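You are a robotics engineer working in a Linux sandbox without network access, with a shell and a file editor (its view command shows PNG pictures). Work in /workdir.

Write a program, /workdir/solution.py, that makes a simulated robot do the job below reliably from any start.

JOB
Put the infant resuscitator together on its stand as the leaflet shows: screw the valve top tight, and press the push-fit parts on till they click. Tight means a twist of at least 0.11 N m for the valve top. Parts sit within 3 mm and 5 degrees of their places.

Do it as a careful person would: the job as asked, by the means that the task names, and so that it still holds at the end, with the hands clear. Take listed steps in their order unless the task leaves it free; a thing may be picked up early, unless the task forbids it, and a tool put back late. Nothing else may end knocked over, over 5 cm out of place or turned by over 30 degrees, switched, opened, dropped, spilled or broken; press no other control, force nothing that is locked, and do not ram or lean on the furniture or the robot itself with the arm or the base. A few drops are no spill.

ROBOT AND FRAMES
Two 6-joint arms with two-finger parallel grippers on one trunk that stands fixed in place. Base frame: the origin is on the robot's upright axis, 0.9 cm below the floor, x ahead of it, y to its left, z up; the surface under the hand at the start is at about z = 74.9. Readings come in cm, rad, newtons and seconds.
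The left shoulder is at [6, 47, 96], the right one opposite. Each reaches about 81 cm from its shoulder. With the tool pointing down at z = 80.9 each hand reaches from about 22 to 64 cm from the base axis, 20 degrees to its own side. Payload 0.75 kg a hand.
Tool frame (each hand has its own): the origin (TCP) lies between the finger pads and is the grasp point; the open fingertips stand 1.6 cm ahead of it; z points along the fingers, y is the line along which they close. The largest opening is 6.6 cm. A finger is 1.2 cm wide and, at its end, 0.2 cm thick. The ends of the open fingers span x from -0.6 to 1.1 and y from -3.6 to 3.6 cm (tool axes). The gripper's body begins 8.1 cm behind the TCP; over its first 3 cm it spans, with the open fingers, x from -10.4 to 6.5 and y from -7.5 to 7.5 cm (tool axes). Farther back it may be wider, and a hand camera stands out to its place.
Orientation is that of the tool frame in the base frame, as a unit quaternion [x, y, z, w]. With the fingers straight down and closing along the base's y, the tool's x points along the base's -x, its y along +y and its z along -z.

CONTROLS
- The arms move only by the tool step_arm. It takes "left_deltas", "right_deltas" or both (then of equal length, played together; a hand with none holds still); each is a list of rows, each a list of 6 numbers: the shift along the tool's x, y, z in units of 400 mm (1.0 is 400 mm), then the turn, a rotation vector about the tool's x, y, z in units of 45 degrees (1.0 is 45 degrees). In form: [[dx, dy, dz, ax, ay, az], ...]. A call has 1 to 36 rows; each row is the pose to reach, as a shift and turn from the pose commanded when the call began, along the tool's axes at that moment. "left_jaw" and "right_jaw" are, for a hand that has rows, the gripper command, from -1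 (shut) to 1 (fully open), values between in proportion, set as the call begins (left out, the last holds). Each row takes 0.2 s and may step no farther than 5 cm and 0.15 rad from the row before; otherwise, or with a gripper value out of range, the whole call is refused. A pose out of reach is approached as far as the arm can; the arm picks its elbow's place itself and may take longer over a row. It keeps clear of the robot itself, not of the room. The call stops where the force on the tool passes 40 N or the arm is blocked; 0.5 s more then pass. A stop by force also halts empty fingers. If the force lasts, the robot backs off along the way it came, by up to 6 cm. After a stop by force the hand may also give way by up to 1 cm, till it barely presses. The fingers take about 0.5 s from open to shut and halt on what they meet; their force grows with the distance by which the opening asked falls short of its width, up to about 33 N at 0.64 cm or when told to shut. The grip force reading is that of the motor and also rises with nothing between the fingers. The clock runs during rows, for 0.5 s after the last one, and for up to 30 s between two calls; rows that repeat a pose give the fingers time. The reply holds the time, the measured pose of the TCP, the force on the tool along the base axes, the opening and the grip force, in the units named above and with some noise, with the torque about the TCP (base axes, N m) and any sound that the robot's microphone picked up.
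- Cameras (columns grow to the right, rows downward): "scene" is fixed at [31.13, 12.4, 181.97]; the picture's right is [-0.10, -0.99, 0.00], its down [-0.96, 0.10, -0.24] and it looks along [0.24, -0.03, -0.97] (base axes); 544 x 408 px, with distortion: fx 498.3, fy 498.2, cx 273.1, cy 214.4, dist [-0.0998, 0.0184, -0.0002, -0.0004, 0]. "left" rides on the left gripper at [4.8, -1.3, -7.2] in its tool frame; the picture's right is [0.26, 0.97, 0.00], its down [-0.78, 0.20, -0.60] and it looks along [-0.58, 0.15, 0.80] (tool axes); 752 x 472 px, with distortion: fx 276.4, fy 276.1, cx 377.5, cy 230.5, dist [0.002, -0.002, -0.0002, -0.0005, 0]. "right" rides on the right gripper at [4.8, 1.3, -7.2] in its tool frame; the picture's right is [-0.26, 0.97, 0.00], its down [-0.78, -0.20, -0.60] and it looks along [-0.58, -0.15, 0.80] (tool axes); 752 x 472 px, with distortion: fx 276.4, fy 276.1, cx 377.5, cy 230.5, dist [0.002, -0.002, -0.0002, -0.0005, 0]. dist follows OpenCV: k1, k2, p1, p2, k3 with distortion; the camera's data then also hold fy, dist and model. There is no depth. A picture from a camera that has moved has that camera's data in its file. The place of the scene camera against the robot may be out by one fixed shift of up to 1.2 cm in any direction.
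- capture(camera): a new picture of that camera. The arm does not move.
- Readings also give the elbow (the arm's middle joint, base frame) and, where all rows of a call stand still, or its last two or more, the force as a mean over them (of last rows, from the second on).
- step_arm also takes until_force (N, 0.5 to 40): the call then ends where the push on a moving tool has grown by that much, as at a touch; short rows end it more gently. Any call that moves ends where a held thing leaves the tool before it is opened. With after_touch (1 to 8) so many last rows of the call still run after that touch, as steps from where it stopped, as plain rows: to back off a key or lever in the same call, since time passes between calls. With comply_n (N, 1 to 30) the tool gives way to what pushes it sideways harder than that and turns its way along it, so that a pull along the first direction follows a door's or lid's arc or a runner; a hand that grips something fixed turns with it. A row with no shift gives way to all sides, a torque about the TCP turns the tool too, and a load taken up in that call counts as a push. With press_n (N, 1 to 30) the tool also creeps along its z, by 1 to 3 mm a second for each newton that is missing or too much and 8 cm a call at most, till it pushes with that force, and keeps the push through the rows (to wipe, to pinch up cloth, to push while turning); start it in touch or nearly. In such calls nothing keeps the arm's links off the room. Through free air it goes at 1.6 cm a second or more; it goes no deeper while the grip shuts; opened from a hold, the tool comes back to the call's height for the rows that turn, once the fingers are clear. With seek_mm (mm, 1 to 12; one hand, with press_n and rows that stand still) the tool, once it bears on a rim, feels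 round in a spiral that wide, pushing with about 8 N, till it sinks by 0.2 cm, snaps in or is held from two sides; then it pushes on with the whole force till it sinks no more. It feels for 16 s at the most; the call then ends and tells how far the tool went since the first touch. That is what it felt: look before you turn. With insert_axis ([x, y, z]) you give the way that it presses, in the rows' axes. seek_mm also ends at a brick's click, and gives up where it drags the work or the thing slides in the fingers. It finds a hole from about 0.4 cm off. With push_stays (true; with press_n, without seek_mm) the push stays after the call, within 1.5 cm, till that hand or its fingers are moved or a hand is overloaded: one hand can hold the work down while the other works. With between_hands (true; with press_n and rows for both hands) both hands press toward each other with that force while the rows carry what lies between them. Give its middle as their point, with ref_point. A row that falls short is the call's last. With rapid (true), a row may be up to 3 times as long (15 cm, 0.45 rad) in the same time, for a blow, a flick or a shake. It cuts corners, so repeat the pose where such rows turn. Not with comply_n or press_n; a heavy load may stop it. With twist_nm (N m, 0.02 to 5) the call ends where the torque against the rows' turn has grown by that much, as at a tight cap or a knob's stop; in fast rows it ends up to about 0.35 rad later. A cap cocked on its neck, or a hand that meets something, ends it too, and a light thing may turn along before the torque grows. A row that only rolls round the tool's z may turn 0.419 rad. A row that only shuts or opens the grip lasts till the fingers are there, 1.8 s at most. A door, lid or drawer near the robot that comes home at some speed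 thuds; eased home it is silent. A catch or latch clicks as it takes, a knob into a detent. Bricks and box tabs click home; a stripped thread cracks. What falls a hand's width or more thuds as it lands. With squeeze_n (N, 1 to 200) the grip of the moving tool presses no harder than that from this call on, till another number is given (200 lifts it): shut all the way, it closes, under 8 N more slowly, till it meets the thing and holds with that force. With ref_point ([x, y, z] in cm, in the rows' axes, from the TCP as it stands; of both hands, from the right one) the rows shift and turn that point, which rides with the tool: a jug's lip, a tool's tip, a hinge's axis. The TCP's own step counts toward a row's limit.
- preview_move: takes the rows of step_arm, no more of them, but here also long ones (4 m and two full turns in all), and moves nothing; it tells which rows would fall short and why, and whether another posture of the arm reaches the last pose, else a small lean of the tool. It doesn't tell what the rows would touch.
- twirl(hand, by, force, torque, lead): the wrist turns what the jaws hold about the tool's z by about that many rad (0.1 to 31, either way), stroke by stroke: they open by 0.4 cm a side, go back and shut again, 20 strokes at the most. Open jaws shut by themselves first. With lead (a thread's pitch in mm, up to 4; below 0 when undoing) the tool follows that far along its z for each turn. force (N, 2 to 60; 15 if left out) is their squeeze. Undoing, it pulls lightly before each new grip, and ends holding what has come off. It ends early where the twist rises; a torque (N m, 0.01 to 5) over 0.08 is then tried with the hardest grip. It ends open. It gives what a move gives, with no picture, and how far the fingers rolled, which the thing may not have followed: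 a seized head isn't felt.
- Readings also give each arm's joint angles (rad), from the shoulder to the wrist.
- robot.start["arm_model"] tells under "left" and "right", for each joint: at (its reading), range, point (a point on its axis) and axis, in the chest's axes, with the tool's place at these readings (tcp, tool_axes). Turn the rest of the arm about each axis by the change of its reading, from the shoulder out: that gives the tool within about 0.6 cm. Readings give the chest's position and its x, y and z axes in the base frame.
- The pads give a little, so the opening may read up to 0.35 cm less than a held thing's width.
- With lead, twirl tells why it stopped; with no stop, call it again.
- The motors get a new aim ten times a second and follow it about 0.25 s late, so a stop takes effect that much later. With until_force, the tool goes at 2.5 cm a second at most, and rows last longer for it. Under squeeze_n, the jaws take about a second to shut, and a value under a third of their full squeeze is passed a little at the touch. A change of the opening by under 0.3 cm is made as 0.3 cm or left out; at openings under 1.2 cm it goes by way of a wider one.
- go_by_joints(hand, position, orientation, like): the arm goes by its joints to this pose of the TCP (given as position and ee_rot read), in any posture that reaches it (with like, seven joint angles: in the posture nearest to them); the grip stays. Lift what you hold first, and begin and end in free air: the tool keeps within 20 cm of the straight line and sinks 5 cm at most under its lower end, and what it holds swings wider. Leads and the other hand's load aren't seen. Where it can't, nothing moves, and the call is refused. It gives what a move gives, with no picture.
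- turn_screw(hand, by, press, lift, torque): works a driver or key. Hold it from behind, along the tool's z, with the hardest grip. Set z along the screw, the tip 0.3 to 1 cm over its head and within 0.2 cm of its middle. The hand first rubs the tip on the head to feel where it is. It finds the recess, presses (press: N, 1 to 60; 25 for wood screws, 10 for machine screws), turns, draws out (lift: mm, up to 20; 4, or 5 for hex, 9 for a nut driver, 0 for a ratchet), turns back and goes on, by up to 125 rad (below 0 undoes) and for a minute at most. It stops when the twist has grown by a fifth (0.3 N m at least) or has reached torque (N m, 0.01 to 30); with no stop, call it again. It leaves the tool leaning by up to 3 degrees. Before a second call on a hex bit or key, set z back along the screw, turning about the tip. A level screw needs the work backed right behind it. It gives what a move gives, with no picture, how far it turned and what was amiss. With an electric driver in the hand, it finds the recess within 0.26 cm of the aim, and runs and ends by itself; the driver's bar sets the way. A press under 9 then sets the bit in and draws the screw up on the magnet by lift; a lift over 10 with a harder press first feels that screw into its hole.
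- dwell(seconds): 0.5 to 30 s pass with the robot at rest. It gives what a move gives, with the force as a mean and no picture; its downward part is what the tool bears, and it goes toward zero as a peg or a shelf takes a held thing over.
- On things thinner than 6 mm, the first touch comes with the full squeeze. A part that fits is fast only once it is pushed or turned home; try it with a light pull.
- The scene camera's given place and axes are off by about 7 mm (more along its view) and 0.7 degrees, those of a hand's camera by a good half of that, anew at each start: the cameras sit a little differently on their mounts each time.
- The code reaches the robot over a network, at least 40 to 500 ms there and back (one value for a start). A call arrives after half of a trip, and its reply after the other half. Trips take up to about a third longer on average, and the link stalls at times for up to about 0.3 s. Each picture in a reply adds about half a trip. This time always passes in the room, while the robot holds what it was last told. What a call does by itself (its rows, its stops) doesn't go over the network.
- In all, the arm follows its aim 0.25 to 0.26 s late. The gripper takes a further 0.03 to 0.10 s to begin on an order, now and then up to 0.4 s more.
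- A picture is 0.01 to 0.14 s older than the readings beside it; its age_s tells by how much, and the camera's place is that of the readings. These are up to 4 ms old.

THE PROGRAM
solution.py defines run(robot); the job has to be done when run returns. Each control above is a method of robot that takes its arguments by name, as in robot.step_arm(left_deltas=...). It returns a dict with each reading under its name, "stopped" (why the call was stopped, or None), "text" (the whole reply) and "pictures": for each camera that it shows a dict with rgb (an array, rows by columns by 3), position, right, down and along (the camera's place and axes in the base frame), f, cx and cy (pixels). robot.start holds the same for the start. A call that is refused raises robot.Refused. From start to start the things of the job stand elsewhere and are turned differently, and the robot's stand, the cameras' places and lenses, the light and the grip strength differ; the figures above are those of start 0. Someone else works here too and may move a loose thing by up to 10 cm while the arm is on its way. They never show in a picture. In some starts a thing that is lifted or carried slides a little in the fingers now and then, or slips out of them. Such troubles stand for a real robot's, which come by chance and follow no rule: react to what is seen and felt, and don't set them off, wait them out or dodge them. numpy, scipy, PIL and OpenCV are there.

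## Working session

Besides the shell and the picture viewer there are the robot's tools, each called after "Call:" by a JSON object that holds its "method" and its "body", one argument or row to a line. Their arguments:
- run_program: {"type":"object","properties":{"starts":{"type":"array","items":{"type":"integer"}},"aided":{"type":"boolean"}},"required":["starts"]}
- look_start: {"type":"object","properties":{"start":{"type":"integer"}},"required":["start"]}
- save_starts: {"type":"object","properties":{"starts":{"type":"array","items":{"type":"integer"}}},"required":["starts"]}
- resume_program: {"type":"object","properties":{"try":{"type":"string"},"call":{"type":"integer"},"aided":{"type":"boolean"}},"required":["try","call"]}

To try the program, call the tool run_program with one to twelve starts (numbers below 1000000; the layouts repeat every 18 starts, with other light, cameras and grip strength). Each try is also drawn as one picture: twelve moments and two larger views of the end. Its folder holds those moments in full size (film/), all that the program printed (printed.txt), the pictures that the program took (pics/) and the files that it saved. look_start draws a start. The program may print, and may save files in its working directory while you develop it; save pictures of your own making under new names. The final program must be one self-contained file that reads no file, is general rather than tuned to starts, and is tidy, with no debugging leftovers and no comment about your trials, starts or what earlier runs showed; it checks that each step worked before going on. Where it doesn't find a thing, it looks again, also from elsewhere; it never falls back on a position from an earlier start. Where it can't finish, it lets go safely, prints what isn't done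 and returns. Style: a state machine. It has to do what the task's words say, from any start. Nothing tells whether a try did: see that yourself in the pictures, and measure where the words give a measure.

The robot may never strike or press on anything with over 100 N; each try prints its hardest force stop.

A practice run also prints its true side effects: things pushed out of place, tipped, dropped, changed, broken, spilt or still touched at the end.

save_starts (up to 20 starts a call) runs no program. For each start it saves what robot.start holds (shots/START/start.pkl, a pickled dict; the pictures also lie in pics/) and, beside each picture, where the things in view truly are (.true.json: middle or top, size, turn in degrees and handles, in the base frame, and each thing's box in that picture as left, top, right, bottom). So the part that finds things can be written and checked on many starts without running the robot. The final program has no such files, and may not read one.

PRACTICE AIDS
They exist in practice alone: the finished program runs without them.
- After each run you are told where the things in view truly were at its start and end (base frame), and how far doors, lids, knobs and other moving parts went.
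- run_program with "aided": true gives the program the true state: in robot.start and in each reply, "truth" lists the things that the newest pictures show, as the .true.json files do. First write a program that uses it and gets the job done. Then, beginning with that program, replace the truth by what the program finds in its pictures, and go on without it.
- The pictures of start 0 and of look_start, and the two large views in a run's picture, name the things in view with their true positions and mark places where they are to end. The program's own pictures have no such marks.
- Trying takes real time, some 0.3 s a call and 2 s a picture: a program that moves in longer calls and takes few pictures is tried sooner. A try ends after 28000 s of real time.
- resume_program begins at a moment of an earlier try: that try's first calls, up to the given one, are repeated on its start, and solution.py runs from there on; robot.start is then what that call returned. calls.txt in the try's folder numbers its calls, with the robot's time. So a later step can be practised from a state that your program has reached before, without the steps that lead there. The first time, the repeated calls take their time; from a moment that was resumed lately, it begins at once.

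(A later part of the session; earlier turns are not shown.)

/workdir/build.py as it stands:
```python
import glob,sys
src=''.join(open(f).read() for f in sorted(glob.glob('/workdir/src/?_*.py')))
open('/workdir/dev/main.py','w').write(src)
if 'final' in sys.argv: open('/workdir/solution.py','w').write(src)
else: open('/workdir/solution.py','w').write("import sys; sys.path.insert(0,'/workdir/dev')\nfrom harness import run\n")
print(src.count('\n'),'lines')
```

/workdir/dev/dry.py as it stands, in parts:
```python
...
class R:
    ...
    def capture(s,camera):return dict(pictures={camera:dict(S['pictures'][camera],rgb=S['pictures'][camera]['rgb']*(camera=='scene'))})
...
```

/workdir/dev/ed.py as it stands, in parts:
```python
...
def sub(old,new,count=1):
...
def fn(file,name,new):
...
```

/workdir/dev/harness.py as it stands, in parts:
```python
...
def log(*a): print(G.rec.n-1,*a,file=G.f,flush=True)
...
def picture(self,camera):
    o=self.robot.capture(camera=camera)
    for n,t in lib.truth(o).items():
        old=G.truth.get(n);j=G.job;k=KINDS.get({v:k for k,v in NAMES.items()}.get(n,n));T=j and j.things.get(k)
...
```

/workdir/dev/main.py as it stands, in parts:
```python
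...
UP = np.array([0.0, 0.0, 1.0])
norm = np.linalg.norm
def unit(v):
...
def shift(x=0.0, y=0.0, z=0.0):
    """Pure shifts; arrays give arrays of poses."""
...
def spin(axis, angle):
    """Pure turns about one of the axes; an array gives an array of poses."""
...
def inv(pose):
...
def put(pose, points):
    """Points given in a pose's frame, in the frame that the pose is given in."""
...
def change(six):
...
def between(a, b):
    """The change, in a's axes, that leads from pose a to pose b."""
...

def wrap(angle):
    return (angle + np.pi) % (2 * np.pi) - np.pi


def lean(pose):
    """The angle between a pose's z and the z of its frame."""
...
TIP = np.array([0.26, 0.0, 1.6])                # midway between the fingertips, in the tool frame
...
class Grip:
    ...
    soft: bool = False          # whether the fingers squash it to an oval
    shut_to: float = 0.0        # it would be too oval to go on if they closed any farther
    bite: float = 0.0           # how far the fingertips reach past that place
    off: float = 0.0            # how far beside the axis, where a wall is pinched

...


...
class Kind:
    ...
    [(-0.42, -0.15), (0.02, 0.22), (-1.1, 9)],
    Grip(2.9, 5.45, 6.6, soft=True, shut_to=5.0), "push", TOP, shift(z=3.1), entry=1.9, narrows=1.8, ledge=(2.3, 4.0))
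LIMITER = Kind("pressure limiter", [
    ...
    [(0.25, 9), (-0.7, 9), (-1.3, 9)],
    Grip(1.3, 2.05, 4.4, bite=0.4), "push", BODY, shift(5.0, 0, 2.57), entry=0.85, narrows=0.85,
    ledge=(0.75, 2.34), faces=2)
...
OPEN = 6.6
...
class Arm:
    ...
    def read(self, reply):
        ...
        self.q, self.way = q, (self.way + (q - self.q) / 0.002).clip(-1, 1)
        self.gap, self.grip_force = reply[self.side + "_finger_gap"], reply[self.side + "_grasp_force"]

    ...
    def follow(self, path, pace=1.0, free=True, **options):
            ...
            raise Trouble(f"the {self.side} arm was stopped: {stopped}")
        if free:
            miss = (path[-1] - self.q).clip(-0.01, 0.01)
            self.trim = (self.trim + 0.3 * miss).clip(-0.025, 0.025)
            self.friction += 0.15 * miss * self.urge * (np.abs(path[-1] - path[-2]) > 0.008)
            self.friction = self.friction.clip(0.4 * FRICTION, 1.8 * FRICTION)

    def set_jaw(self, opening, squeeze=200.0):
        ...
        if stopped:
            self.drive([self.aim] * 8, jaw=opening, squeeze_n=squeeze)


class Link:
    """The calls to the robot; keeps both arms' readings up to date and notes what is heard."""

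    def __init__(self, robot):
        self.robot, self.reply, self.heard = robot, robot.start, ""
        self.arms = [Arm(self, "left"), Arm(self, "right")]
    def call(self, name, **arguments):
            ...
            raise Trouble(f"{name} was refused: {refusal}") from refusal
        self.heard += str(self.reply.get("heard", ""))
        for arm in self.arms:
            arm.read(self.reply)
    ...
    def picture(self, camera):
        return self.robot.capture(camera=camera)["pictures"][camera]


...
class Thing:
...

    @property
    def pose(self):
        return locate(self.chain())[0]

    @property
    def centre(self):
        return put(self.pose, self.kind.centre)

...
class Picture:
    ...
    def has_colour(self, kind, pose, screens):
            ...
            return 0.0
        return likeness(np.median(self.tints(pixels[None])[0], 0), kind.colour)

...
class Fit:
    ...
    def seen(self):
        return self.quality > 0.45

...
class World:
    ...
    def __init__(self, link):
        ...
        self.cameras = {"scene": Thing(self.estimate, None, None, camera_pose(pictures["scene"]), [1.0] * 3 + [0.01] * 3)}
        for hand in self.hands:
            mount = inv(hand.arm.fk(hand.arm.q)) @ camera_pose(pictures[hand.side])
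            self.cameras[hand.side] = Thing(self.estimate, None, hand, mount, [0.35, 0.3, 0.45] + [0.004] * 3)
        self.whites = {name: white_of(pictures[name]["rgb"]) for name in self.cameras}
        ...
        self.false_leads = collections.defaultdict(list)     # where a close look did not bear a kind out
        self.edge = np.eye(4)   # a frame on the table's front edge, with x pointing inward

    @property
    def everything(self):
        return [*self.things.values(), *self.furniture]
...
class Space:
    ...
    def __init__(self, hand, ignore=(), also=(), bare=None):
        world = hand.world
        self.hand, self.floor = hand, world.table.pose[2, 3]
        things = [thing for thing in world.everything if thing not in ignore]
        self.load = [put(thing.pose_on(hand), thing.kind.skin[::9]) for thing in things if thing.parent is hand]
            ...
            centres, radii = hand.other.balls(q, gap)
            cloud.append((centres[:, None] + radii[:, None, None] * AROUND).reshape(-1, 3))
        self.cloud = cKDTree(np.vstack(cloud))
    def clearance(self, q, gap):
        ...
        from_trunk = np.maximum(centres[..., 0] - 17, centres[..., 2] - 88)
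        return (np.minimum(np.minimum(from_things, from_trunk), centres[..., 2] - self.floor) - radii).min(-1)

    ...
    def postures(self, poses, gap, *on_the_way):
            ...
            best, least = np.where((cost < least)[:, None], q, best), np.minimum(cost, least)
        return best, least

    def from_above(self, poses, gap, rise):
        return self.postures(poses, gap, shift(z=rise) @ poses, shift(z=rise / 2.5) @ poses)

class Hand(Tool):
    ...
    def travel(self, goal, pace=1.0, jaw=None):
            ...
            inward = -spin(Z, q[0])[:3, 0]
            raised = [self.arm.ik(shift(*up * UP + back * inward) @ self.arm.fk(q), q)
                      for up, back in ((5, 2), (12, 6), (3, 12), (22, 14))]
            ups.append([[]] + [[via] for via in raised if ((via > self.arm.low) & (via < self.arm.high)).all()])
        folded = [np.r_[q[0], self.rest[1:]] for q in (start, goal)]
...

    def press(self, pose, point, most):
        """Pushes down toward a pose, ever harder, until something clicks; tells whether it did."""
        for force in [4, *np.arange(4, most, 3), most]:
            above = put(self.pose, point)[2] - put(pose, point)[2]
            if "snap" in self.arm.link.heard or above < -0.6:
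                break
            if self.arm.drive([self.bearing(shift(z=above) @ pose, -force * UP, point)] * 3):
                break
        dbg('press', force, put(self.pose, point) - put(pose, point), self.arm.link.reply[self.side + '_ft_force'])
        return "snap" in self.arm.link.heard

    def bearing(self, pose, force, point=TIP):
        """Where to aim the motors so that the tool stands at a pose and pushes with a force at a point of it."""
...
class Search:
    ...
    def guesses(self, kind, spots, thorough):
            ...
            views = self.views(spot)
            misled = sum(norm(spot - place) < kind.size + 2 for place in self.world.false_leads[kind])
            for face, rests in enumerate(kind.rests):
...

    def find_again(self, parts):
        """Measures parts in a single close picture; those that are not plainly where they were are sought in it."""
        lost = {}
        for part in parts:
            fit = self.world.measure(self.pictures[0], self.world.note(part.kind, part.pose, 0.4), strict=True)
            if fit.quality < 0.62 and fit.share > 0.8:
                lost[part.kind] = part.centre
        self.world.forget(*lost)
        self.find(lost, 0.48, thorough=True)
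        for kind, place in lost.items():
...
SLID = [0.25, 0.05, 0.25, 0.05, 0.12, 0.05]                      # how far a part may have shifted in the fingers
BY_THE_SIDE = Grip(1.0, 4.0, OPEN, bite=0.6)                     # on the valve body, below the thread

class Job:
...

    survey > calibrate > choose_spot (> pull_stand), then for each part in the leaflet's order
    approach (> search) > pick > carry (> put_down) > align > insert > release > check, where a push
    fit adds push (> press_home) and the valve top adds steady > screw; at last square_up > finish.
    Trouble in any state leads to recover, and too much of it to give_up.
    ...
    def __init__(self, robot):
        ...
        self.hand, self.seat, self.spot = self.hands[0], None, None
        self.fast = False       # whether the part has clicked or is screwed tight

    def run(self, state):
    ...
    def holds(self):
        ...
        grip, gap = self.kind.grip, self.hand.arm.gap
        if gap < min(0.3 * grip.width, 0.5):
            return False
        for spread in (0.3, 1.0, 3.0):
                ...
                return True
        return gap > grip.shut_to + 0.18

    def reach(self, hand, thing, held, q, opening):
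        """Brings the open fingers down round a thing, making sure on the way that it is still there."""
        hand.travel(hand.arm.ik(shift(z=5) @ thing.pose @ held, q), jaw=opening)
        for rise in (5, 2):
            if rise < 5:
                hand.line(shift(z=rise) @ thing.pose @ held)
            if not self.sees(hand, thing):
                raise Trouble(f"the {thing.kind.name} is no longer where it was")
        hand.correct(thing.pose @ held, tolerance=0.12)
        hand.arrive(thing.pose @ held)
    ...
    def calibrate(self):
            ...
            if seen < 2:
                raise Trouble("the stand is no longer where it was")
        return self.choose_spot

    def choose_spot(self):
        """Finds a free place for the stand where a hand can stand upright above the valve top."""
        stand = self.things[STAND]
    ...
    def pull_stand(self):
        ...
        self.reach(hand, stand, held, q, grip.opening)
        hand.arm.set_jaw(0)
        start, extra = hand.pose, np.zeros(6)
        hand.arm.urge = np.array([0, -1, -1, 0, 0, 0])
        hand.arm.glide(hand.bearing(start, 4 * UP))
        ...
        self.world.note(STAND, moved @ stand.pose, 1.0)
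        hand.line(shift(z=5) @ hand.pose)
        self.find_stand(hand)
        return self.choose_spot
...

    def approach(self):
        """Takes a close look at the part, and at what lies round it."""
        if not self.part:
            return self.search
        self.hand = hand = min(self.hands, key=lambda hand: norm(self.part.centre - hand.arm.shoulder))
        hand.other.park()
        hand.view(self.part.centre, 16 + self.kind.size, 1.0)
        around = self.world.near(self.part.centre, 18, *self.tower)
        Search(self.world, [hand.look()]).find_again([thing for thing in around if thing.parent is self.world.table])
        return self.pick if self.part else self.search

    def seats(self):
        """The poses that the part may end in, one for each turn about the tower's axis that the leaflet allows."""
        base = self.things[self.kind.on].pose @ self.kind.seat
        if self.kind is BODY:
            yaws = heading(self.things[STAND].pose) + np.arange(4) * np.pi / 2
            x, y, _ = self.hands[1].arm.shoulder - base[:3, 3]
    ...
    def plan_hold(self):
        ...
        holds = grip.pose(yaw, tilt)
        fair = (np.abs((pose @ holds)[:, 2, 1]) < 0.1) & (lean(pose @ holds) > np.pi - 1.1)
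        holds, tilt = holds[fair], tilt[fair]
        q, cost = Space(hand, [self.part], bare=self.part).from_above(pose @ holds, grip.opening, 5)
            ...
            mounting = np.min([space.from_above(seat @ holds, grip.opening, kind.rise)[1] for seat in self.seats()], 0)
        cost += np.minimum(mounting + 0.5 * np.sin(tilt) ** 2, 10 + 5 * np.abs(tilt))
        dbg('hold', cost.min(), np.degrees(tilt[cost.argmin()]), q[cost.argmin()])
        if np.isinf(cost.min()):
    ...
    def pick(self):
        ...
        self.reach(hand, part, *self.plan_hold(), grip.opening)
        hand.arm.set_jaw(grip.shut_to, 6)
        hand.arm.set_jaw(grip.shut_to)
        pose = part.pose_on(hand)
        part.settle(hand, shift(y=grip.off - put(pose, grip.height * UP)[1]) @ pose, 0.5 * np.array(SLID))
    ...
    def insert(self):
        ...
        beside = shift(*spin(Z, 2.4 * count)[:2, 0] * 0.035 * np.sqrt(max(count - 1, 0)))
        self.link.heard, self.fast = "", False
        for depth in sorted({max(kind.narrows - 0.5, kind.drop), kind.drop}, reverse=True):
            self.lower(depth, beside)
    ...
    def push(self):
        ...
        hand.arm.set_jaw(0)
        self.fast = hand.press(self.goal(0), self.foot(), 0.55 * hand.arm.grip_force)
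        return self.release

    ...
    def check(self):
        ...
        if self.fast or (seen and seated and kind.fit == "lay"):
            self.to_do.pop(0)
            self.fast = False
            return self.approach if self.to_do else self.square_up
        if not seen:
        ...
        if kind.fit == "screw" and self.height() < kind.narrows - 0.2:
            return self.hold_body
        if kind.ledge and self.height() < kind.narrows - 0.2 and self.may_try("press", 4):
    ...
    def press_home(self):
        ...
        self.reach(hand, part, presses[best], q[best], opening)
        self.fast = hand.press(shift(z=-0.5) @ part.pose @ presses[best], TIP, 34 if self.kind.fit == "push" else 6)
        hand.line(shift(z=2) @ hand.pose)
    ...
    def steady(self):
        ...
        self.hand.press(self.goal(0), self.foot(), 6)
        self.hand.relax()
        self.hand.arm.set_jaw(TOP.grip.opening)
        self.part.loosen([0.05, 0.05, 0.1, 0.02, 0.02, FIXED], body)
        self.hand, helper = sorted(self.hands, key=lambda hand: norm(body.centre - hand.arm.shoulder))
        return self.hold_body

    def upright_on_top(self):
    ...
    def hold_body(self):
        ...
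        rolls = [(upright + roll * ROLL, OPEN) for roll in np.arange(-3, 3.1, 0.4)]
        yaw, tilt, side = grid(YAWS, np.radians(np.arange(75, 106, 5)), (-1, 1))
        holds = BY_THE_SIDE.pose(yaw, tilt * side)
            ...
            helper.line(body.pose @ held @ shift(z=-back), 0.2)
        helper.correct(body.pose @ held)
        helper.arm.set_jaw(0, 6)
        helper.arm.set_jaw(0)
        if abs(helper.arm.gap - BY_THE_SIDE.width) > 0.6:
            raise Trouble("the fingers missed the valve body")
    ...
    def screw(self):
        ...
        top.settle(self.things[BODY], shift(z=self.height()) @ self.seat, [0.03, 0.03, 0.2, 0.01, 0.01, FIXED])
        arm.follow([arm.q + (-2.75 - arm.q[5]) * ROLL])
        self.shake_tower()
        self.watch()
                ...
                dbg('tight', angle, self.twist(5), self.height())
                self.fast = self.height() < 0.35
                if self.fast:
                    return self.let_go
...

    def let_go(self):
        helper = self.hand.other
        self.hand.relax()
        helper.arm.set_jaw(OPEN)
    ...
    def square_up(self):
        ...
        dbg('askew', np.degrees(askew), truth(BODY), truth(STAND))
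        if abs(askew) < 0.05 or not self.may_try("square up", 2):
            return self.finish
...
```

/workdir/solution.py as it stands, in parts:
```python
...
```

```bash
cd /workdir/dev && cat > cl.py <<'E'
from harness import *
for run in ['026_start%d'%s for s in (36,37,38,39,40,43,44)]:
    for f in sorted(glob.glob(f'/workdir/runs/{run}/ck/*_screw.pkl'))[1:]:
        job,_,_=pickle.load(open(f,'rb'));h=job.hand;o=h.other
        C,R=o.balls(o.q,o.arm.gap);best=(99,)
        for roll in np.arange(-2.75,2.75,.1):
            q=h.q.copy();q[5]=roll;c,r=h.balls(q,6.4);D=norm(c[:,None]-C,axis=2)-r[:,None]-R;D[r<2]+=5*(R<2)
            i,j=np.unravel_index(D.argmin(),D.shape)
            if D.min()<best[0]:best=(round(D.min(),1),round(roll,1),put(inv(h.arm.fk(q)),c[i]),put(inv(o.pose),C[j]))
        print(run[-2:],f[-14:-10],h.side,*best,'lean',np.round(np.degrees(np.pi-lean(h.pose))),np.round(np.degrees(np.pi-lean(o.pose))),'x up',round(o.pose[2,0],1))
E
python cl.py; python - <<'E'
import sys;sys.path.insert(0,'/workdir/dev')
from seen import *
for run,ns in (('026_start44',(512,513)),('026_start36',range(475,480))):
  for n,name,kw,o in each(f'/workdir/runs/{run}/log.pkl'):
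    if n in ns and name!='capture':print(n,len(kw.get('left_deltas',[])),o['left_joint angles'],o['left_position'],o['right_joint angles'],o['left_finger_gap'])
E
```

```text
36 0443 left 1.4 1.3 [ -8.5  -0.  -12.3] [ -8.5   0.  -12.3] lean 0.0 95.0 x up -1.0
36 0474 left 0.5 1.2 [ -8.5   0.  -12.3] [ -8.5   0.  -12.3] lean 0.0 95.0 x up -1.0
36 0503 left 1.6 1.3 [ -8.5   0.  -12.3] [ -8.5   0.  -12.3] lean 1.0 95.0 x up -1.0
37 0444 right 1.4 -0.7 [ -8.5   0.  -12.3] [ -8.5   0.  -12.3] lean 0.0 95.0 x up -1.0
37 0470 right 1.3 -0.7 [ -8.5   0.  -12.3] [ -8.5   0.  -12.3] lean 0.0 95.0 x up -1.0
37 0500 right 1.3 -0.7 [ -8.5   0.  -12.3] [ -8.5  -0.  -12.3] lean 1.0 95.0 x up -1.0
38 0465 right 0.2 -1.0 [ -8.5   0.  -12.3] [ -8.5   0.  -12.3] lean 0.0 89.0 x up -1.0
38 0497 right 0.7 -1.0 [ -8.5   0.  -12.3] [ -8.5   0.  -12.3] lean 1.0 89.0 x up -1.0
38 0523 right -0.3 -1.0 [ -8.5   0.  -12.3] [ -8.5   0.  -12.3] lean 0.0 89.0 x up -1.0
39 0393 right 0.7 -1.5 [-1.19 -5.03 -4.6 ] [ 5.3 -1.4 -7.8] lean 1.0 85.0 x up 1.0
39 0421 right 0.8 1.2 [-1.19  5.03 -4.6 ] [ 5.3 -1.4 -7.8] lean 1.0 85.0 x up 1.0
39 0448 right 0.6 -1.5 [-1.19 -5.03 -4.6 ] [ 5.3 -1.4 -7.8] lean 1.0 85.0 x up 1.0
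40 0420 right 0.5 1.1 [-1.19  5.02 -4.6 ] [ 5.3 -1.4 -7.8] lean 1.0 89.0 x up 1.0
40 0449 right 1.1 -1.7 [-0.89 -4.48 -2.7 ] [ 5.3 -1.4 -7.8] lean 0.0 89.0 x up 1.0
40 0478 right 1.1 -2.0 [ 0.78 -4.48 -2.7 ] [ 5.3 -1.4 -7.8] lean 0.0 89.0 x up 1.0
43 0490 right 1.0 -1.0 [ -8.5   0.  -12.3] [ -8.5   0.  -12.3] lean 1.0 94.0 x up -1.0
43 0517 right 1.6 -1.0 [ -8.5   0.  -12.3] [ -8.5   0.  -12.3] lean 1.0 95.0 x up -1.0
43 0546 right 0.7 -1.0 [ -8.5   0.  -12.3] [ -8.5  -0.  -12.3] lean 1.0 94.0 x up -1.0
44 0453 left 0.2 1.4 [ -8.5   0.  -12.3] [ -8.5   0.  -12.3] lean 1.0 90.0 x up -1.0
44 0480 left -0.3 1.3 [ -8.5  -0.  -12.3] [ -8.5   0.  -12.3] lean 0.0 91.0 x up -1.0
44 0510 left -0.8 1.3 [ -8.5   0.  -12.3] [ -8.5   0.  -12.3] lean 1.0 91.0 x up -1.0
44 0549 left 1.6 1.3 [ -8.5   0.  -12.3] [ -8.5   0.  -12.3] lean 0.0 94.0 x up -1.0
512 26 [0.923, 0.803, 0.0, 0.649, -0.056, 1.707, 0.115] [40.14, 3.64, 96.21] [0.942, 0.611, 0.0, 1.89, 0.072, -0.942, 0.105] 6.4
513 26 [0.972, 0.806, 0.0, 0.646, -0.037, 1.719, 2.213] [37.58, 1.97, 96.05] [0.937, 0.611, 0.0, 1.89, 0.058, -0.942, 0.124] 6.47
475 5 [0.876, 0.782, 0.0, 0.702, 0.002, 1.677, -2.644] [41.09, 4.8, 95.77] [0.922, 0.696, 0.0, 1.808, -0.108, -1.0, 0.033] 6.4
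476 26 [0.876, 0.782, 0.0, 0.71, 0.0, 1.672, 0.115] [41.1, 4.88, 95.46] [0.922, 0.696, 0.0, 1.808, -0.108, -1.002, 0.037] 6.4
477 26 [0.974, 0.778, 0.0, 0.714, 0.021, 1.682, 2.597] [36.29, 1.68, 95.57] [0.916, 0.698, 0.0, 1.803, -0.117, -0.995, 0.023] 6.24
```

```bash
cd /workdir && python - <<'E'
import numpy as np,glob
np.set_printoptions(precision=3,suppress=True,linewidth=200)
M=np.vstack([np.loadtxt(f) for f in glob.glob('runs/026*/moves.txt')]);miss=np.abs(M[:,7:13]-M[:,19:25])
print(len(M),np.sort(miss,0)[[-30,-10,-5,-3,-2,-1]])
E
python - <<'E'
import sys;sys.path.insert(0,'/workdir/dev')
from ed import *
# colour and thresholds
sub("return likeness(np.median(self.tints(pixels[None])[0], 0), kind.colour)","return np.percentile(likeness(self.tints(pixels[None]), kind.colour), 70)")
sub("return self.quality > 0.45","return self.quality > 0.38")
sub("""        if gap < min(0.3 * grip.width, 0.5):
""","""        if gap < min(0.3 * grip.width - 0.15, 0.5):
""")
sub("""        return gap > grip.shut_to + 0.18
""","""        return gap > 0.18
""")
# full grip for all
sub("""    shut_to: float = 0.0        # it would be too oval to go on if they closed any farther
""","")
sub("Grip(2.9, 5.45, 6.6, soft=True, shut_to=5.0)","Grip(2.6, 5.55, 6.6, soft=True)")
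sub("""        hand.arm.set_jaw(grip.shut_to, 6)
        hand.arm.set_jaw(grip.shut_to)
""","""        hand.arm.shut()
""")
sub("""        helper.arm.set_jaw(0, 6)
        helper.arm.set_jaw(0)
""","""        helper.arm.shut()
""")
sub("""        arm.set_jaw(0, 6)
        arm.set_jaw(0, 20)
""","""        arm.shut(20)
""")
sub("""        hand.arm.set_jaw(0)
        self.fast = hand.press(self.goal(0), self.foot(), 0.55 * hand.arm.grip_force)
""","""        hand.press(self.goal(0), self.foot(), 0.55 * hand.arm.grip_force)
""")
sub("""            self.drive([self.aim] * 8, jaw=opening, squeeze_n=squeeze)
""",'''            self.drive([self.aim] * 8, jaw=opening, squeeze_n=squeeze)

    def shut(self, squeeze=200.0):
        """Touches gently before it grips."""
        self.set_jaw(0, 6)
        self.set_jaw(0, squeeze)
''')
# clicks
sub('''    """The calls to the robot; keeps both arms' readings up to date and notes what is heard."""''','''    """The calls to the robot; keeps both arms' readings up to date and counts the clicks that are heard."""''')
sub('self.robot, self.reply, self.heard = robot, robot.start, ""','self.robot, self.reply, self.clicks = robot, robot.start, 0')
sub('''        self.heard += str(self.reply.get("heard", ""))
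''','''        self.listen(self.reply)
''')
sub('''        return self.robot.capture(camera=camera)["pictures"][camera]
''','''        reply = self.robot.capture(camera=camera)
        self.listen(reply)
        return reply["pictures"][camera]

    def listen(self, reply):
        """A push fit snaps as it goes home, and pops if it comes loose again."""
        heard = str(reply.get("heard", ""))
        self.clicks += heard.count("snap") - heard.count("pop")
''')
sub("""    o=self.robot.capture(camera=camera)
""","""    o=self.robot.capture(camera=camera);self.listen(o)
    if o.get('heard'):log('  !! heard in capture',o['heard'])
""")
fn('f','press','''
    def press(self, pose, point, most):
        """Pushes down toward a pose, ever harder, until something clicks."""
        clicks = self.arm.link.clicks
        for force in [4, *np.arange(4, most, 3), most]:
            above = put(self.pose, point)[2] - put(pose, point)[2]
            if self.arm.link.clicks > clicks or above < -0.6:
                break
            if self.arm.drive([self.bearing(shift(z=above) @ pose, -force * UP, point)] * 3):
                break
        dbg('press', force, put(self.pose, point) - put(pose, point), self.arm.link.reply[self.side + '_ft_force'])
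''')
sub("""        self.fast = False       # whether the part has clicked or is screwed tight
""","""        self.tight = False
""")
sub('''    @property
    def tower(self):''','''    @property
    def fast(self):
        """Whether the part has clicked home or is screwed tight."""
        return {"push": self.link.clicks > 0, "screw": self.tight, "lay": False}[self.kind.fit]

    @property
    def tower(self):''')
sub("""        self.link.heard, self.fast = "", False
""","")
sub("""            self.to_do.pop(0)
            self.fast = False
""","""            self.to_do.pop(0)
            self.link.clicks = self.world.whim = 0
""")
sub("self.fast = hand.press(shift(z=-0.5)","hand.press(shift(z=-0.5)")
sub("""                self.fast = self.height() < 0.35
                if self.fast:""","""                self.tight = self.height() < 0.35
                if self.tight:""")
sub("""        self.hand.relax()
        helper.arm.set_jaw(OPEN)
""","""        self.hand.relax()
        if self.link.clicks < 0:
            helper.press(helper.pose, TIP, 26)
        helper.relax()
        helper.arm.set_jaw(OPEN)
""")
sub('''    def let_go(self):
''','''    def let_go(self):
        """The other hand lets go of the valve body, after pressing it home again if it has popped loose."""
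''')
# helper's hold
sub("BY_THE_SIDE = Grip(1.0, 4.0, OPEN, bite=0.6)                     # on the valve body, below the thread","BY_THE_SIDE = Grip(1.45, 4.0, OPEN, bite=0.6)                    # on the valve body, clear of the bag and the thread")
sub("np.radians(np.arange(75, 106, 5)), (-1, 1))","np.radians(np.arange(75, 121, 5)), (-1, 1))")
sub("""        helper.correct(body.pose @ held)
""","""        helper.arrive(body.pose @ held)
""")
sub("(centres[:, None] + radii[:, None, None] * AROUND)","(centres[:, None] + 1.45 * radii[:, None, None] * AROUND)")
sub("""        arm.follow([arm.q + (-2.75 - arm.q[5]) * ROLL])
""","""        raised = arm.ik(shift(z=0.4) @ hand.pose, hand.q)
        arm.follow([hand.as_read(raised), hand.as_read(raised * (1 - ROLL) - 2.75 * ROLL)])
""")
sub("""        if free:
            miss""","""        if free:
            if np.abs(path[-1] - self.q).max() > 0.05:
                raise Trouble(f"something is in the {self.side} arm's way")
            miss""")
# rolled grips
sub('''def wrap(angle):''','''def raised(poses, by):
    """Tool poses moved as nearly upward as they can be without a step along the line of the jaws."""
    across = poses[..., :3, 1]
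    return shift(*(by * unit(UP - across * across[..., 2:])).T) @ poses


def wrap(angle):''')
sub("return self.postures(poses, gap, shift(z=rise) @ poses, shift(z=rise / 2.5) @ poses)","return self.postures(poses, gap, raised(poses, rise), raised(poses, rise / 2.5))")
sub("hand.travel(hand.arm.ik(shift(z=5) @ thing.pose @ held, q), jaw=opening)","hand.travel(hand.arm.ik(raised(thing.pose @ held, 5), q), jaw=opening)")
sub("hand.line(shift(z=rise) @ thing.pose @ held)","hand.line(raised(thing.pose @ held, rise))")
sub("        hand.correct(thing.pose @ held, tolerance=0.12)","        hand.correct(raised(thing.pose @ held, 2), tolerance=0.12)")
sub("""        hand.line(shift(z=5) @ hand.pose)
        if not self.holds():""","""        hand.line(raised(hand.pose, 5))
        if not self.holds():""")
sub("        raised = arm.ik(shift(z=0.4) @ hand.pose, hand.q)\n        arm.follow([hand.as_read(raised), hand.as_read(raised * (1 - ROLL) - 2.75 * ROLL)])","        q = hand.as_read(arm.ik(raised(hand.pose, 0.4), hand.q))\n        arm.follow([q, q * (1 - ROLL) - 2.75 * ROLL])")
sub("""            raised = [self.arm.ik(shift(*up * UP + back * inward) @ self.arm.fk(q), q)
                      for up""","""            vias = [self.arm.ik(shift(*up * UP + back * inward) @ self.arm.fk(q), q)
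                    for up""")
sub("for via in raised if","for via in vias if")
sub("""        fair = (np.abs((pose @ holds)[:, 2, 1]) < 0.1) & (lean(pose @ holds) > np.pi - 1.1)
""","""        fair = (np.abs((pose @ holds)[:, 2, 1]) < 0.6) & (lean(pose @ holds) > np.pi - 1.1)
""")
sub("""        cost += np.minimum(mounting + 0.5 * np.sin(tilt) ** 2, 10 + 5 * np.abs(tilt))
""","""        cost += np.minimum(mounting + 0.5 * np.sin(tilt) ** 2, 10 + 5 * np.abs(tilt)) + 4 * np.abs((pose @ holds)[:, 2, 1])
""")
sub("Grip(1.3, 2.05, 4.4, bite=0.4)","Grip(1.4, 2.05, 3.4, bite=0.4)")
sub("        self.hand, self.floor = hand, world.table.pose[2, 3]\n","        self.hand, self.world = hand, world\n")
sub("centres[..., 2] - self.floor) - radii)","centres[..., 2] - self.world.floor(centres)) - radii)")
# variation
sub("""        self.edge = np.eye(4)   # a frame on the table's front edge, with x pointing inward
""","""        self.edge = np.eye(4)   # a frame on the table's front edge, with x pointing inward
        self.whim = 0           # how much chance has a say in plans, so that one that failed is not just repeated
        self.dice = np.random.default_rng(0)
""")
sub("""        return best, least
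""","""        return best, least + self.world.whim * self.world.dice.gumbel(size=len(least)) * -0.15
""")
sub('''        for hand in self.hands:
            hand.arm.anchor()
        if self.held and self.fast:''','''        self.world.whim = min(self.world.whim + 1, 3)
        for hand in self.hands:
            hand.arm.anchor()
        if self.held and self.fast:''')
sub("return best, least + self.world.whim * self.world.dice.gumbel(size=len(least)) * -0.15","return best, least - 0.1 * self.world.whim * self.world.dice.gumbel(size=len(least))")
# yaw in the hand
sub("""            raise Trouble("the stand is no longer where it was")
        self.watch()
""","""            raise Trouble("the stand is no longer where it was")
        if not kind.round:
            self.part.loosen(0.3 * np.array(SLID) + np.r_[0, 0, 0, 0.12 * np.abs(self.part.pose_on(hand)[:3, 2])])
        self.watch()
""")
# second look
fn('h','approach','''
    def approach(self):
        """Takes a close look at the part and at what lies round it, and another if it is not where it was."""
        if not self.part:
            return self.search
        was, count = self.part.centre, self.tries["look", len(self.to_do)]
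        self.hand = hand = min(self.hands, key=lambda hand: norm(was - hand.arm.shoulder))
        hand.other.park()
        hand.view(was, 16 + self.kind.size, 1.0, 0.7 * np.sin(2.1 * count))
        around = self.world.near(was, 18, *self.tower)
        Search(self.world, [hand.look()]).find_again([thing for thing in around if thing.parent is self.world.table])
        if self.part and norm(self.part.centre - was) < 0.8:
            return self.pick
        self.world.false_leads[self.kind].append(was)
        return self.approach if self.may_try("look", 30) and count % 3 < 2 else self.search
''')
fn('g','find_again','''
    def find_again(self, parts):
        """Measures parts in a single close picture; those that are not plainly where they were are sought in it."""
        fits = [self.world.measure(self.pictures[0], self.world.note(part.kind, part.pose, 0.4), strict=True)
                for part in parts]
        lost = [part.kind for part, fit in zip(parts, fits) if fit.quality < 0.62 and fit.share > 0.8]
        self.world.forget(*lost)
        self.find(lost, 0.45, thorough=True)
''')
sub("misled = sum(norm(spot - place) < kind.size + 2 for place in self.world.false_leads[kind])","misled = sum(np.exp(-norm(spot - place) / 8) for place in self.world.false_leads[kind])")
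E
python build.py
```

```text
1675 [[0.006 0.012 0.013 0.011 0.011 0.013]
 [0.007 0.016 0.018 0.017 0.014 0.015]
 [0.008 0.019 0.021 0.018 0.015 0.017]
 [0.01  0.02  0.022 0.023 0.016 0.018]
 [0.011 0.021 0.023 0.024 0.016 0.026]
 [0.098 0.022 0.026 0.03  0.018 0.153]]
2212 lines
```

```bash
cd /workdir/dev && cat st.py all.sh
```

```text
from rep import *
V=[]
main.dbg=lambda *a:V.append(a)
def survey(w,P):
    t=time.process_time();Search(w,P).find_all(LEAFLET_ORDER);return time.process_time()-t
def report(run,w,T):
    out=[];off=w.things[STAND].pose[:3,3]-truepose(STAND,T[NAMES['stand']])[:3,3]
    for th in w.everything:
        k=th.kind;C=[t for n,t in T.items() if n==NAMES.get(k.name,k.name) or k is TRAY and 'tray' in n]
        if not C: continue
        t=min(C,key=lambda t:norm(th.centre-t['centre']));e=put(th.pose,tcentre(k,t))-t['centre']-off*(k is not STAND);m={STAND:4,TRAY:2,LEAFLET:2}.get(k,1)
        dy=np.degrees(wrap(m*(heading(th.pose)-heading(truepose(k,t))))/m) if not k.round or k is LEAFLET else 0
        dt=np.degrees(lean(th.pose))-t['tilt']
        if norm(e)>(1.3 if k in (STAND,LEAFLET) else .8) or (not k.fit and abs(dy)>2) or abs(dy)>10 or abs(dt)>10: out.append('%s %s %.0f %s'%(k.name[-5:],np.round(e,1),dy,'TILT%.0f'%dt if abs(dt)>10 else ''))
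    ly=T[NAMES['leaflet']]['yaw']+90 if NAMES['leaflet'] in T else 0
    print(run[4:],*out,'edge %.0f %.0f/%d'%(w.edge[0,3],np.degrees(heading(w.edge)),ly),*(['MISSING '+k.name for k in LEAFLET_ORDER if k not in w.things] if 'parts' in sys.argv else []))
if __name__=='__main__':
  if 'rests' in sys.argv:
    for k in [STAND]+LEAFLET_ORDER: print(k.name,[(len(r),round(np.degrees(lean(r[0])))) for r in k.rests])
  for i in eval(sys.argv[1]):
    job,P,T=load(RUNS[i]);w=job.world;V.clear()
    t=survey(w,P);report(RUNS[i],w,T)
    print('    cpu',t,flush=True)
    for a in V if 'v' in sys.argv else []: print(*[np.round(x,2) if isinstance(x,float) else x for x in a])
cd /workdir && python build.py && cd dev && export OMP_NUM_THREADS=1 OPENBLAS_NUM_THREADS=1 && rm -f /tmp/g??.pkl
A=${1:-0};B=${2:-18}
(timeout 570 python st.py "range($A,$B,2)" parts > /tmp/a.txt 2>&1 & timeout 570 python st.py "range($A+1,$B,2)" parts > /tmp/b.txt 2>&1; wait); cat /tmp/a.txt /tmp/b.txt | grep -v cpu; grep cpu /tmp/a.txt | tail -2
```

```bash
cd /workdir/dev && mkdir -p lay && python - <<'E'
s=open('st.py').read()
s=s.replace("""    print('    cpu',t,flush=True)
""","""    print('    cpu',t,flush=True)
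    if i<18: pickle.dump(([(t.kind.name,t.pose) for t in w.everything],w.edge,w.table.pose),open(f'lay/{i}.pkl','wb'))
""")
open('st.py','w').write(s)
E
cat > sim.py <<'E'
"sim.py 'layouts' 'seeds' [v]: the state machine on a kinematic stand-in; seed>0 moves parts, seed>=100 also tips them"
import sys;sys.path.insert(0,'/workdir/dev')
import main,lib,pickle,time,traceback,multiprocessing as mp
from main import *
np.set_printoptions(precision=2,suppress=True,linewidth=220)
KINDS={k.name:k for k in vars(main).values() if isinstance(k,Kind)}
S=pickle.load(open('/workdir/runs/026_start36/log.pkl','rb'))[3]
for p in S['pictures'].values():p['rgb']=lib.rgb(p).astype(np.float32)
V='v' in sys.argv
class G:pass
main.dbg=lambda *a:V and print('    dbg',*a);main.truth=lambda k:''
main.print=lambda *a:(G.out.append(a[0]),V and print(*a))
class R:
    start=S;Refused=KeyError
    def __init__(s):s.k=Link(s);s.o=dict(S,pictures={});s.n=0
    def capture(s,camera):return dict(pictures={camera:S['pictures'][camera]})
    def go_by_joints(s,hand,**kw):
        for a in s.k.arms:
            if a.side==hand:a.aim=a.q.copy()
        return dict(s.o)
    def dwell(s,**kw):return dict(s.o)
    def step_arm(s,**kw):
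        s.n+=1;j=G.job;heard=''
        for a in s.k.arms:
            T=a.fk(a.aim);last=T
            for r in kw.get(a.side+'_deltas',[]):
                P=T@change(np.array(r)*np.repeat([40,np.pi/4],3));d=between(last,P);last=P;assert norm(d[:3])<5 and norm(d[3:])<.15,d
                a.aim=a.ik(P,a.aim);a.q=np.clip(a.q,a.aim-a.sag(a.aim)-FRICTION,a.aim-a.sag(a.aim)+FRICTION)
                if G.pressing:a.q=G.pressing[a.side]
            if a.side+'_jaw' in kw:
                g=(kw[a.side+'_jaw']+1)*3.3
                s.o[a.side+'_finger_gap']=g or {'hold_body':4,'pull_stand':.5,'square_up':2}.get(G.state) or j.kind.grip.width;s.o[a.side+'_grasp_force']=30*(not g)
            s.o[a.side+'_joint angles']=np.insert(a.q*a.mirror,2,0);s.o[a.side+'_position']=a.fk(a.q)[:3,3]
            s.o[a.side+'_torque']=[0,0,.3*(j.tries['stroke',5]>1)]
        if G.state=='screw':j.part.settle(j.things[BODY],j.seat,[.03]*6)
        if G.pressing and j.kind.fit=='push' and G.state=='press_home':heard='snap'
        return dict(s.o,heard=heard)
_press=Hand.press
def press(s,*a):G.pressing={x.side:x.q.copy() for x in G.r.k.arms};_press(s,*a);G.pressing=None
Hand.press=press
def measure(w,pic,thing,strict=False):
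    pose=inv(pic.pose)@thing.pose
    if put(pose,thing.kind.centre)[2]<2:return Fit(pose)
    o=Outline(pic,thing.kind,pose,w.screens(pic,thing),2.);return Fit(pose,.7*(o.enough and o.share>.15),o.share)
World.measure=measure;World.measure_above=lambda *a:False
Job.sees=lambda s,hand,thing,*o:s.world.measure(hand.look(),thing).seen
def new(s,owner,spread,c=0):s.current[owner]=u=Unknown();return u
Estimate.new=new
def find_all(s,parts):
    for k in parts:
        if k not in s.world.things:s.world.note(k,G.poses[k],.1)
Search.find_all=find_all;Search.find_stand=lambda s:None
def one(a):
    i,seed=a;G.out=[];G.pressing=None;G.r=r=R();G.job=j=Job(r);w=j.world;G.state='survey';t0=time.process_time()
    things,w.edge,table=pickle.load(open(f'/workdir/dev/lay/{i}.pkl','rb'));w.table.settle(None,table,0)
    for n,p in things:w.note(KINDS[n],p,.1)
    rng=np.random.default_rng(a)
    for k in LEAFLET_ORDER if seed else []:
        p=w.things[k].pose;c=w.things[k].centre;w.forget(k);cloud=cKDTree(np.vstack([put(t.pose,np.vstack(t.kind.skins[t.kind is TRAY:]))[:,:2] for t in w.everything]))
        for _ in range(30):
            P=shift(*spin(Z,rng.uniform(0,7))[:2,0]*rng.uniform(0,10))@shift(*c)@spin(Z,rng.uniform(0,7))@shift(*-c)@p;cc=put(P,k.centre)
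            if seed>=100:R_=k.rests[rng.integers(len(k.rests))];P=shift(*cc[:2],w.floor(cc))@R_[rng.integers(len(R_))]
            if w.floor(cc)==w.floor(c) and w.inland(cc)>5 and cloud.query(put(P,k.skin)[:,:2])[0].min()>1.2:p=P;break
        w.note(k,p,.1)
    G.poses={k:t.pose for k,t in w.things.items()}
    for h in j.hands:h.arm.follow([h.rest])
    state=j.calibrate;notes=[]
    try:
        while state:
            G.state=state.__name__;k=j.kind
            if V:print(G.state,k and k.name,j.hand.side,j.hand.q)
            if G.state=='put_down':notes.append('pd:'+k.name[-4:])
            if G.state=='recover':
                notes.append('[%s%s]'%(G.out[-1],' %s %s lean %.0f'%(k.name[-4:],j.part.centre[:2].round(),np.degrees(lean(j.part.pose))) if j.part else ''))
                if j.tries['recover',len(j.to_do)]>1:
                    if not k:break
                    for h in j.hands:
                        for x in (h.arm,r.k.arms[h.side=='right']):x.q=h.rest.copy();x.aim=h.rest.copy()
                    w.note(k,G.poses[k],.1).settle(w.things[k.on],inv(w.things[k.on].pose)@j.seats()[0],0);j.to_do.pop(0);notes[-1]='SKIP';state=j.approach if j.to_do else None;w.whim=0;continue
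            if G.state=='square_up' and not j.tries['square up',0]:h=w.things[HOUSING];h.settle(h.parent,h.pose_on(h.parent)@spin(Z,rng.choice([-.2,.2])),0)
            state=j.step(state)
    except Exception: notes.append(traceback.format_exc()[-600:])
    return a,notes,w.things[STAND].centre[:2].round(),time.process_time()-t0
if __name__=='__main__':
    A=[(i,s) for s in eval(sys.argv[2]) for i in eval(sys.argv[1])]
    for a,notes,c,t in map(one,A) if V else mp.Pool(2).imap(one,A):
        if notes:print(a,c,*notes,flush=True)
    print('cpu',t)
E
bash all.sh
```

```text
2212 lines
start18/ edge 30 4/0
start20/ edge 27 -14/-12
start22/ edge 28 11/0
start24/ edge 34 -14/-23
start26/ edge 29 -2/-1
start28/ edge 25 -5/-13
start30/ edge 29 13/0
start32/ edge 26 -1/-6
start34/ edge 28 -2/9
start19/ edge 26 -6/-1
start21/ edge 27 -9/-10
start23/ edge 25 -9/-3
start25/ edge 27 14/0
start27/ tray [-0.4  0.7  0. ] -0  edge 17 -10/-6
start29/ edge 31 -4/0
start31/ edge 33 -5/-11
start33/ edge 28 -4/-17
start35/ edge 30 -15/-19
    cpu 53.285538634000034
    cpu 54.55171553100001
```

```bash
cd /workdir/dev && export OMP_NUM_THREADS=1 OPENBLAS_NUM_THREADS=1 && time timeout 560 python sim.py 'range(18)' '[0]' 2>&1 | cut -c1-400 | head -40
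```

```text
(0, 0) [41.  5.] pd:rter
(1, 0) [35. -9.] pd:body
(4, 0) [39. -4.] [pick: the pressure limiter cannot be taken where it is iter [ 66. -30.] lean 90] SKIP
(6, 0) [44. -8.] [pick: the bag cannot be taken where it is bag [72. 28.] lean 90] SKIP pd:body pd:body pd:body pd:body pd:body pd:body pd:body [put_down: there is no place to set the valve body down body [59. 48.] lean 0] pd:body SKIP
(7, 0) [38.  3.] [pick: the pressure limiter cannot be taken where it is iter [ 66. -22.] lean 90] SKIP
(10, 0) [37.  2.] [hold_body: the valve body cannot be held  top [37.  2.] lean 1] SKIP
(11, 0) [42. -7.] pd:body
(12, 0) [38.  2.] [hold_body: the valve body cannot be held  top [38.  2.] lean 1] SKIP pd:rter
(14, 0) [38.  3.] [hold_body: the valve body cannot be held  top [38.  3.] lean 1] SKIP
(17, 0) [40. -4.] pd:body
cpu 24.19887503199999
real	3m13.716s
user	6m11.411s
sys	0m0.203s
```

```bash
cd /workdir/dev && cat > lp.py <<'E'
"lp.py layouts: top view of cached layouts"
from seen import *
I=[]
for i in eval(sys.argv[1]):
    T,edge,_=pickle.load(open(f'lay/{i}.pkl','rb'));im=np.full((320,480,3),255,np.uint8);px=lambda p:np.rint(np.stack([240-p[...,1]*3.2,319-p[...,0]*3.2],-1)).astype(np.int32)
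    for y in(47,-47):cv2.circle(im,tuple(px(np.array([6,y])).tolist()),int(60*3.2),(200,200,200))
    cv2.polylines(im,[px(put(edge,[[0,-80,0],[0,80,0]]))],0,(0,0,0))
    for n,p in T[::-1]:
        k=KINDS[n]
        for s in k.skins:cv2.polylines(im,[cv2.convexHull(px(put(p,s)))],1,{'pressure limiter':(0,0,255),'valve body':(255,0,0),'bag':(0,150,0)}.get(n,(90,90,90)))
        if k in(LIMITER,BAG):cv2.polylines(im,[px(put(p,[[0,0,0],[0,0,8]]))],0,(0,0,255))
    cv2.putText(im,str(i),(5,20),0,.7,(0,0,0));I.append(im)
sheet(I,3)
E
python lp.py '[4,6,7,10,12,14]'
```

```text
(no output)
```

View /workdir/view/a.png

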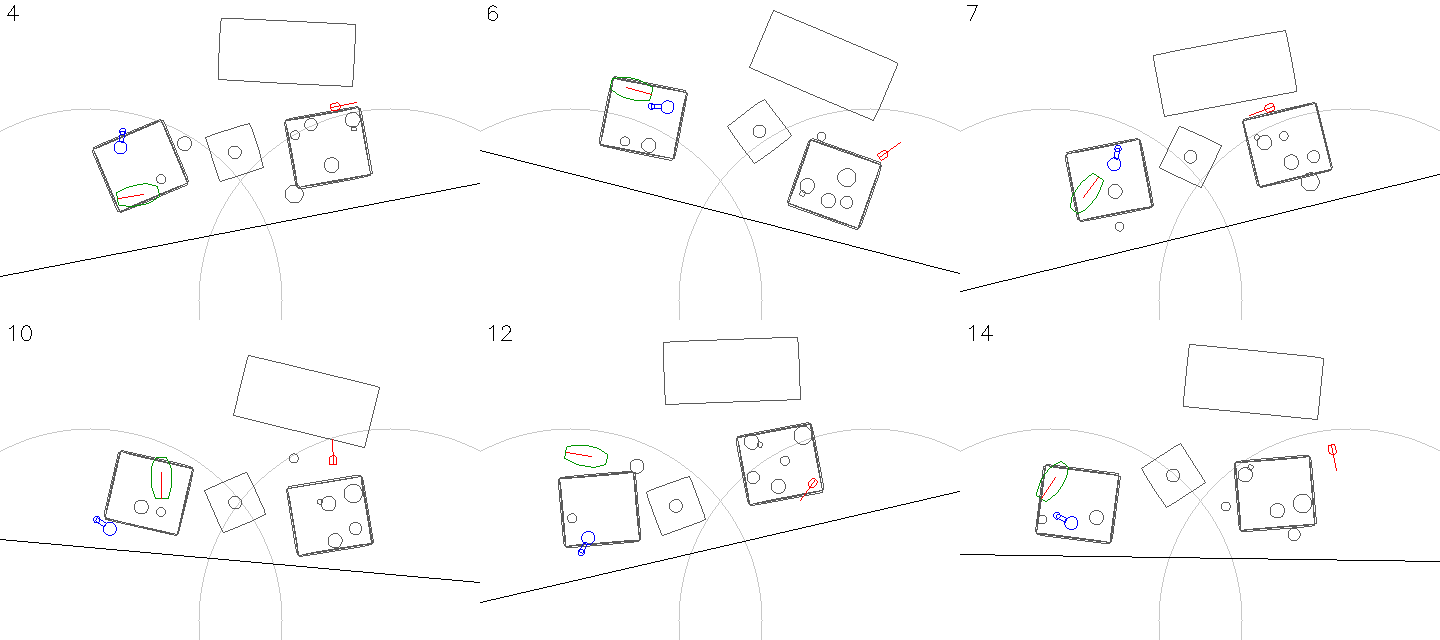

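```bash
cd /workdir/dev && python - <<'E'
s=open('sim.py').read()
s=s.replace("def one(a):","""_post=Space.postures
def postures(s,poses,gap,*way):
    G.plan=(s,poses,gap,way);return _post(s,poses,gap,*way)
Space.postures=postures
def why():
    s,poses,gap,way=G.plan;a=s.hand.arm;best=[]
    for wr in(900,-900):
        q=a.ik(poses,np.array([0,0,0,0,wr,0]));Q=np.array([q]+[a.ik(p,q) for p in way]);ok=(np.minimum(Q-a.low,a.high-Q).min((0,2))>0)&(abs(q[:,3])<2)
        if ok.any():
            c=s.clearance(Q[:,ok],gap)
            for i in c.min(0).argsort()[-2:]:
                q=Q[:,ok][c[:,i].argmin(),i];C,R=s.hand.balls(q,gap,s.load);d,k=s.cloud.query(C);b=(np.minimum(d,C[:,2]-s.world.floor(C))-R).argmin()
                print('   why',s.hand.side,ok.sum(),c[:,i],'ball',put(inv(a.fk(q)),C[b]),'at',s.cloud.data[k[b]],'q',q,'lean %.0f'%np.degrees(np.pi-lean(a.fk(q))))
def one(a):""")
s=s.replace("""                if j.tries['recover',len(j.to_do)]>1:""","""                if 'why' in sys.argv and j.tries['recover',len(j.to_do)]==1:why()
                if j.tries['recover',len(j.to_do)]>1:""")
open('sim.py','w').write(s)
E
export OMP_NUM_THREADS=1 OPENBLAS_NUM_THREADS=1; for l in 6 10 12 14; do python sim.py "[$l]" '[0]' why | cut -c1-220; done; python -c "
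import pickle;S=pickle.load(open('/workdir/runs/026_start36/log.pkl','rb'))[3];print(S['arm_model']['right']['range'])"
```

```text
   why left 1259 [4.01 8.01 5.6 ] ball [ 0.58 -3.25  1.35] at [58.46 22.55 75.71] q [-0.19  0.79  1.47 -1.26  0.66  1.83] lean 50
   why left 1259 [4.01 8.01 5.61] ball [ 0.58 -3.25  1.35] at [56.33 37.67 76.31] q [ 0.38  0.76  1.56 -1.25  0.79  2.  ] lean 50
   why left 269 [4.01 8.01 5.61] ball [ 0.58 -3.25  1.35] at [56.33 37.67 76.31] q [ 0.38  0.76  1.56  1.89 -0.79 -1.14] lean 50
   why left 269 [4.01 8.01 5.61] ball [ 0.58 -3.25  1.35] at [58.85 37.17 76.31] q [ 0.23  0.64  1.81  1.37 -0.44 -0.95] lean 50
(6, 0) [44. -8.] [pick: the bag cannot be taken where it is bag [72. 28.] lean 90] SKIP pd:body pd:body pd:body pd:body pd:body pd:body pd:body [put_down: there is no place to set the valve body down body [59. 48.] lean 
cpu 25.045915626
   why right 91 [-0.11  1.55  1.64] ball [ 0.24 -3.45  1.35] at [33.8   0.38 92.15] q [0.64 1.   1.18 1.67 1.58 0.96] lean 95
   why right 91 [-0.08  4.28  1.82] ball [0.24 3.45 1.35] at [33.8   0.38 92.15] q [ 0.64  1.03  1.17  1.74  1.63 -2.2 ] lean 100
   why right 169 [-0.19 -0.17  1.82] ball [ 0.19 -3.63  0.7 ] at [33.8   0.38 92.15] q [ 0.66  0.94  1.39 -1.28 -1.52 -2.36] lean 100
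   why right 169 [-0.11  3.24  1.43] ball [ 0.24 -3.45  1.35] at [33.8   0.38 92.15] q [ 0.64  0.96  1.19 -1.54 -1.53 -2.15] lean 90
(10, 0) [37.  2.] [hold_body: the valve body cannot be held  top [37.  2.] lean 1] SKIP
cpu 24.264578773
(12, 0) [38.  2.] [hold_body: the valve body cannot be held  top [38.  2.] lean 1] SKIP pd:rter
cpu 25.343532314999997
   why right 83 [-0.23  2.26  1.38] ball [ 0.19 -3.63  0.7 ] at [34.72  0.68 92.4 ] q [0.64 0.98 1.15 1.61 1.51 1.02] lean 90
   why right 83 [-0.21  0.62  1.59] ball [ 0.19 -3.63  0.7 ] at [34.72  0.68 92.4 ] q [0.65 1.02 1.13 1.68 1.56 0.99] lean 95
   why right 179 [-0.06  1.48 -0.15] ball [-0.47  3.87 -0.2 ] at [32.54  0.73 92.47] q [ 0.95  0.67  2.05 -0.16 -1.33  0.07] lean 100
   why right 179 [-0.07  1.63  0.04] ball [-0.89  4.58 -2.7 ] at [32.54  0.73 92.66] q [ 0.96  0.75  1.9  -0.14 -1.35  0.07] lean 105
(14, 0) [38.  3.] [hold_body: the valve body cannot be held  top [38.  3.] lean 1] SKIP
cpu 22.348322632000002
[[-3.05433, 3.05433], [-1.81514, 1.22173], [0.0, 0.0], [0.03491, 3.10669], [-3.05433, 3.05433], [-1.8326, 2.19911], [-3.05433, 3.05433]]
```

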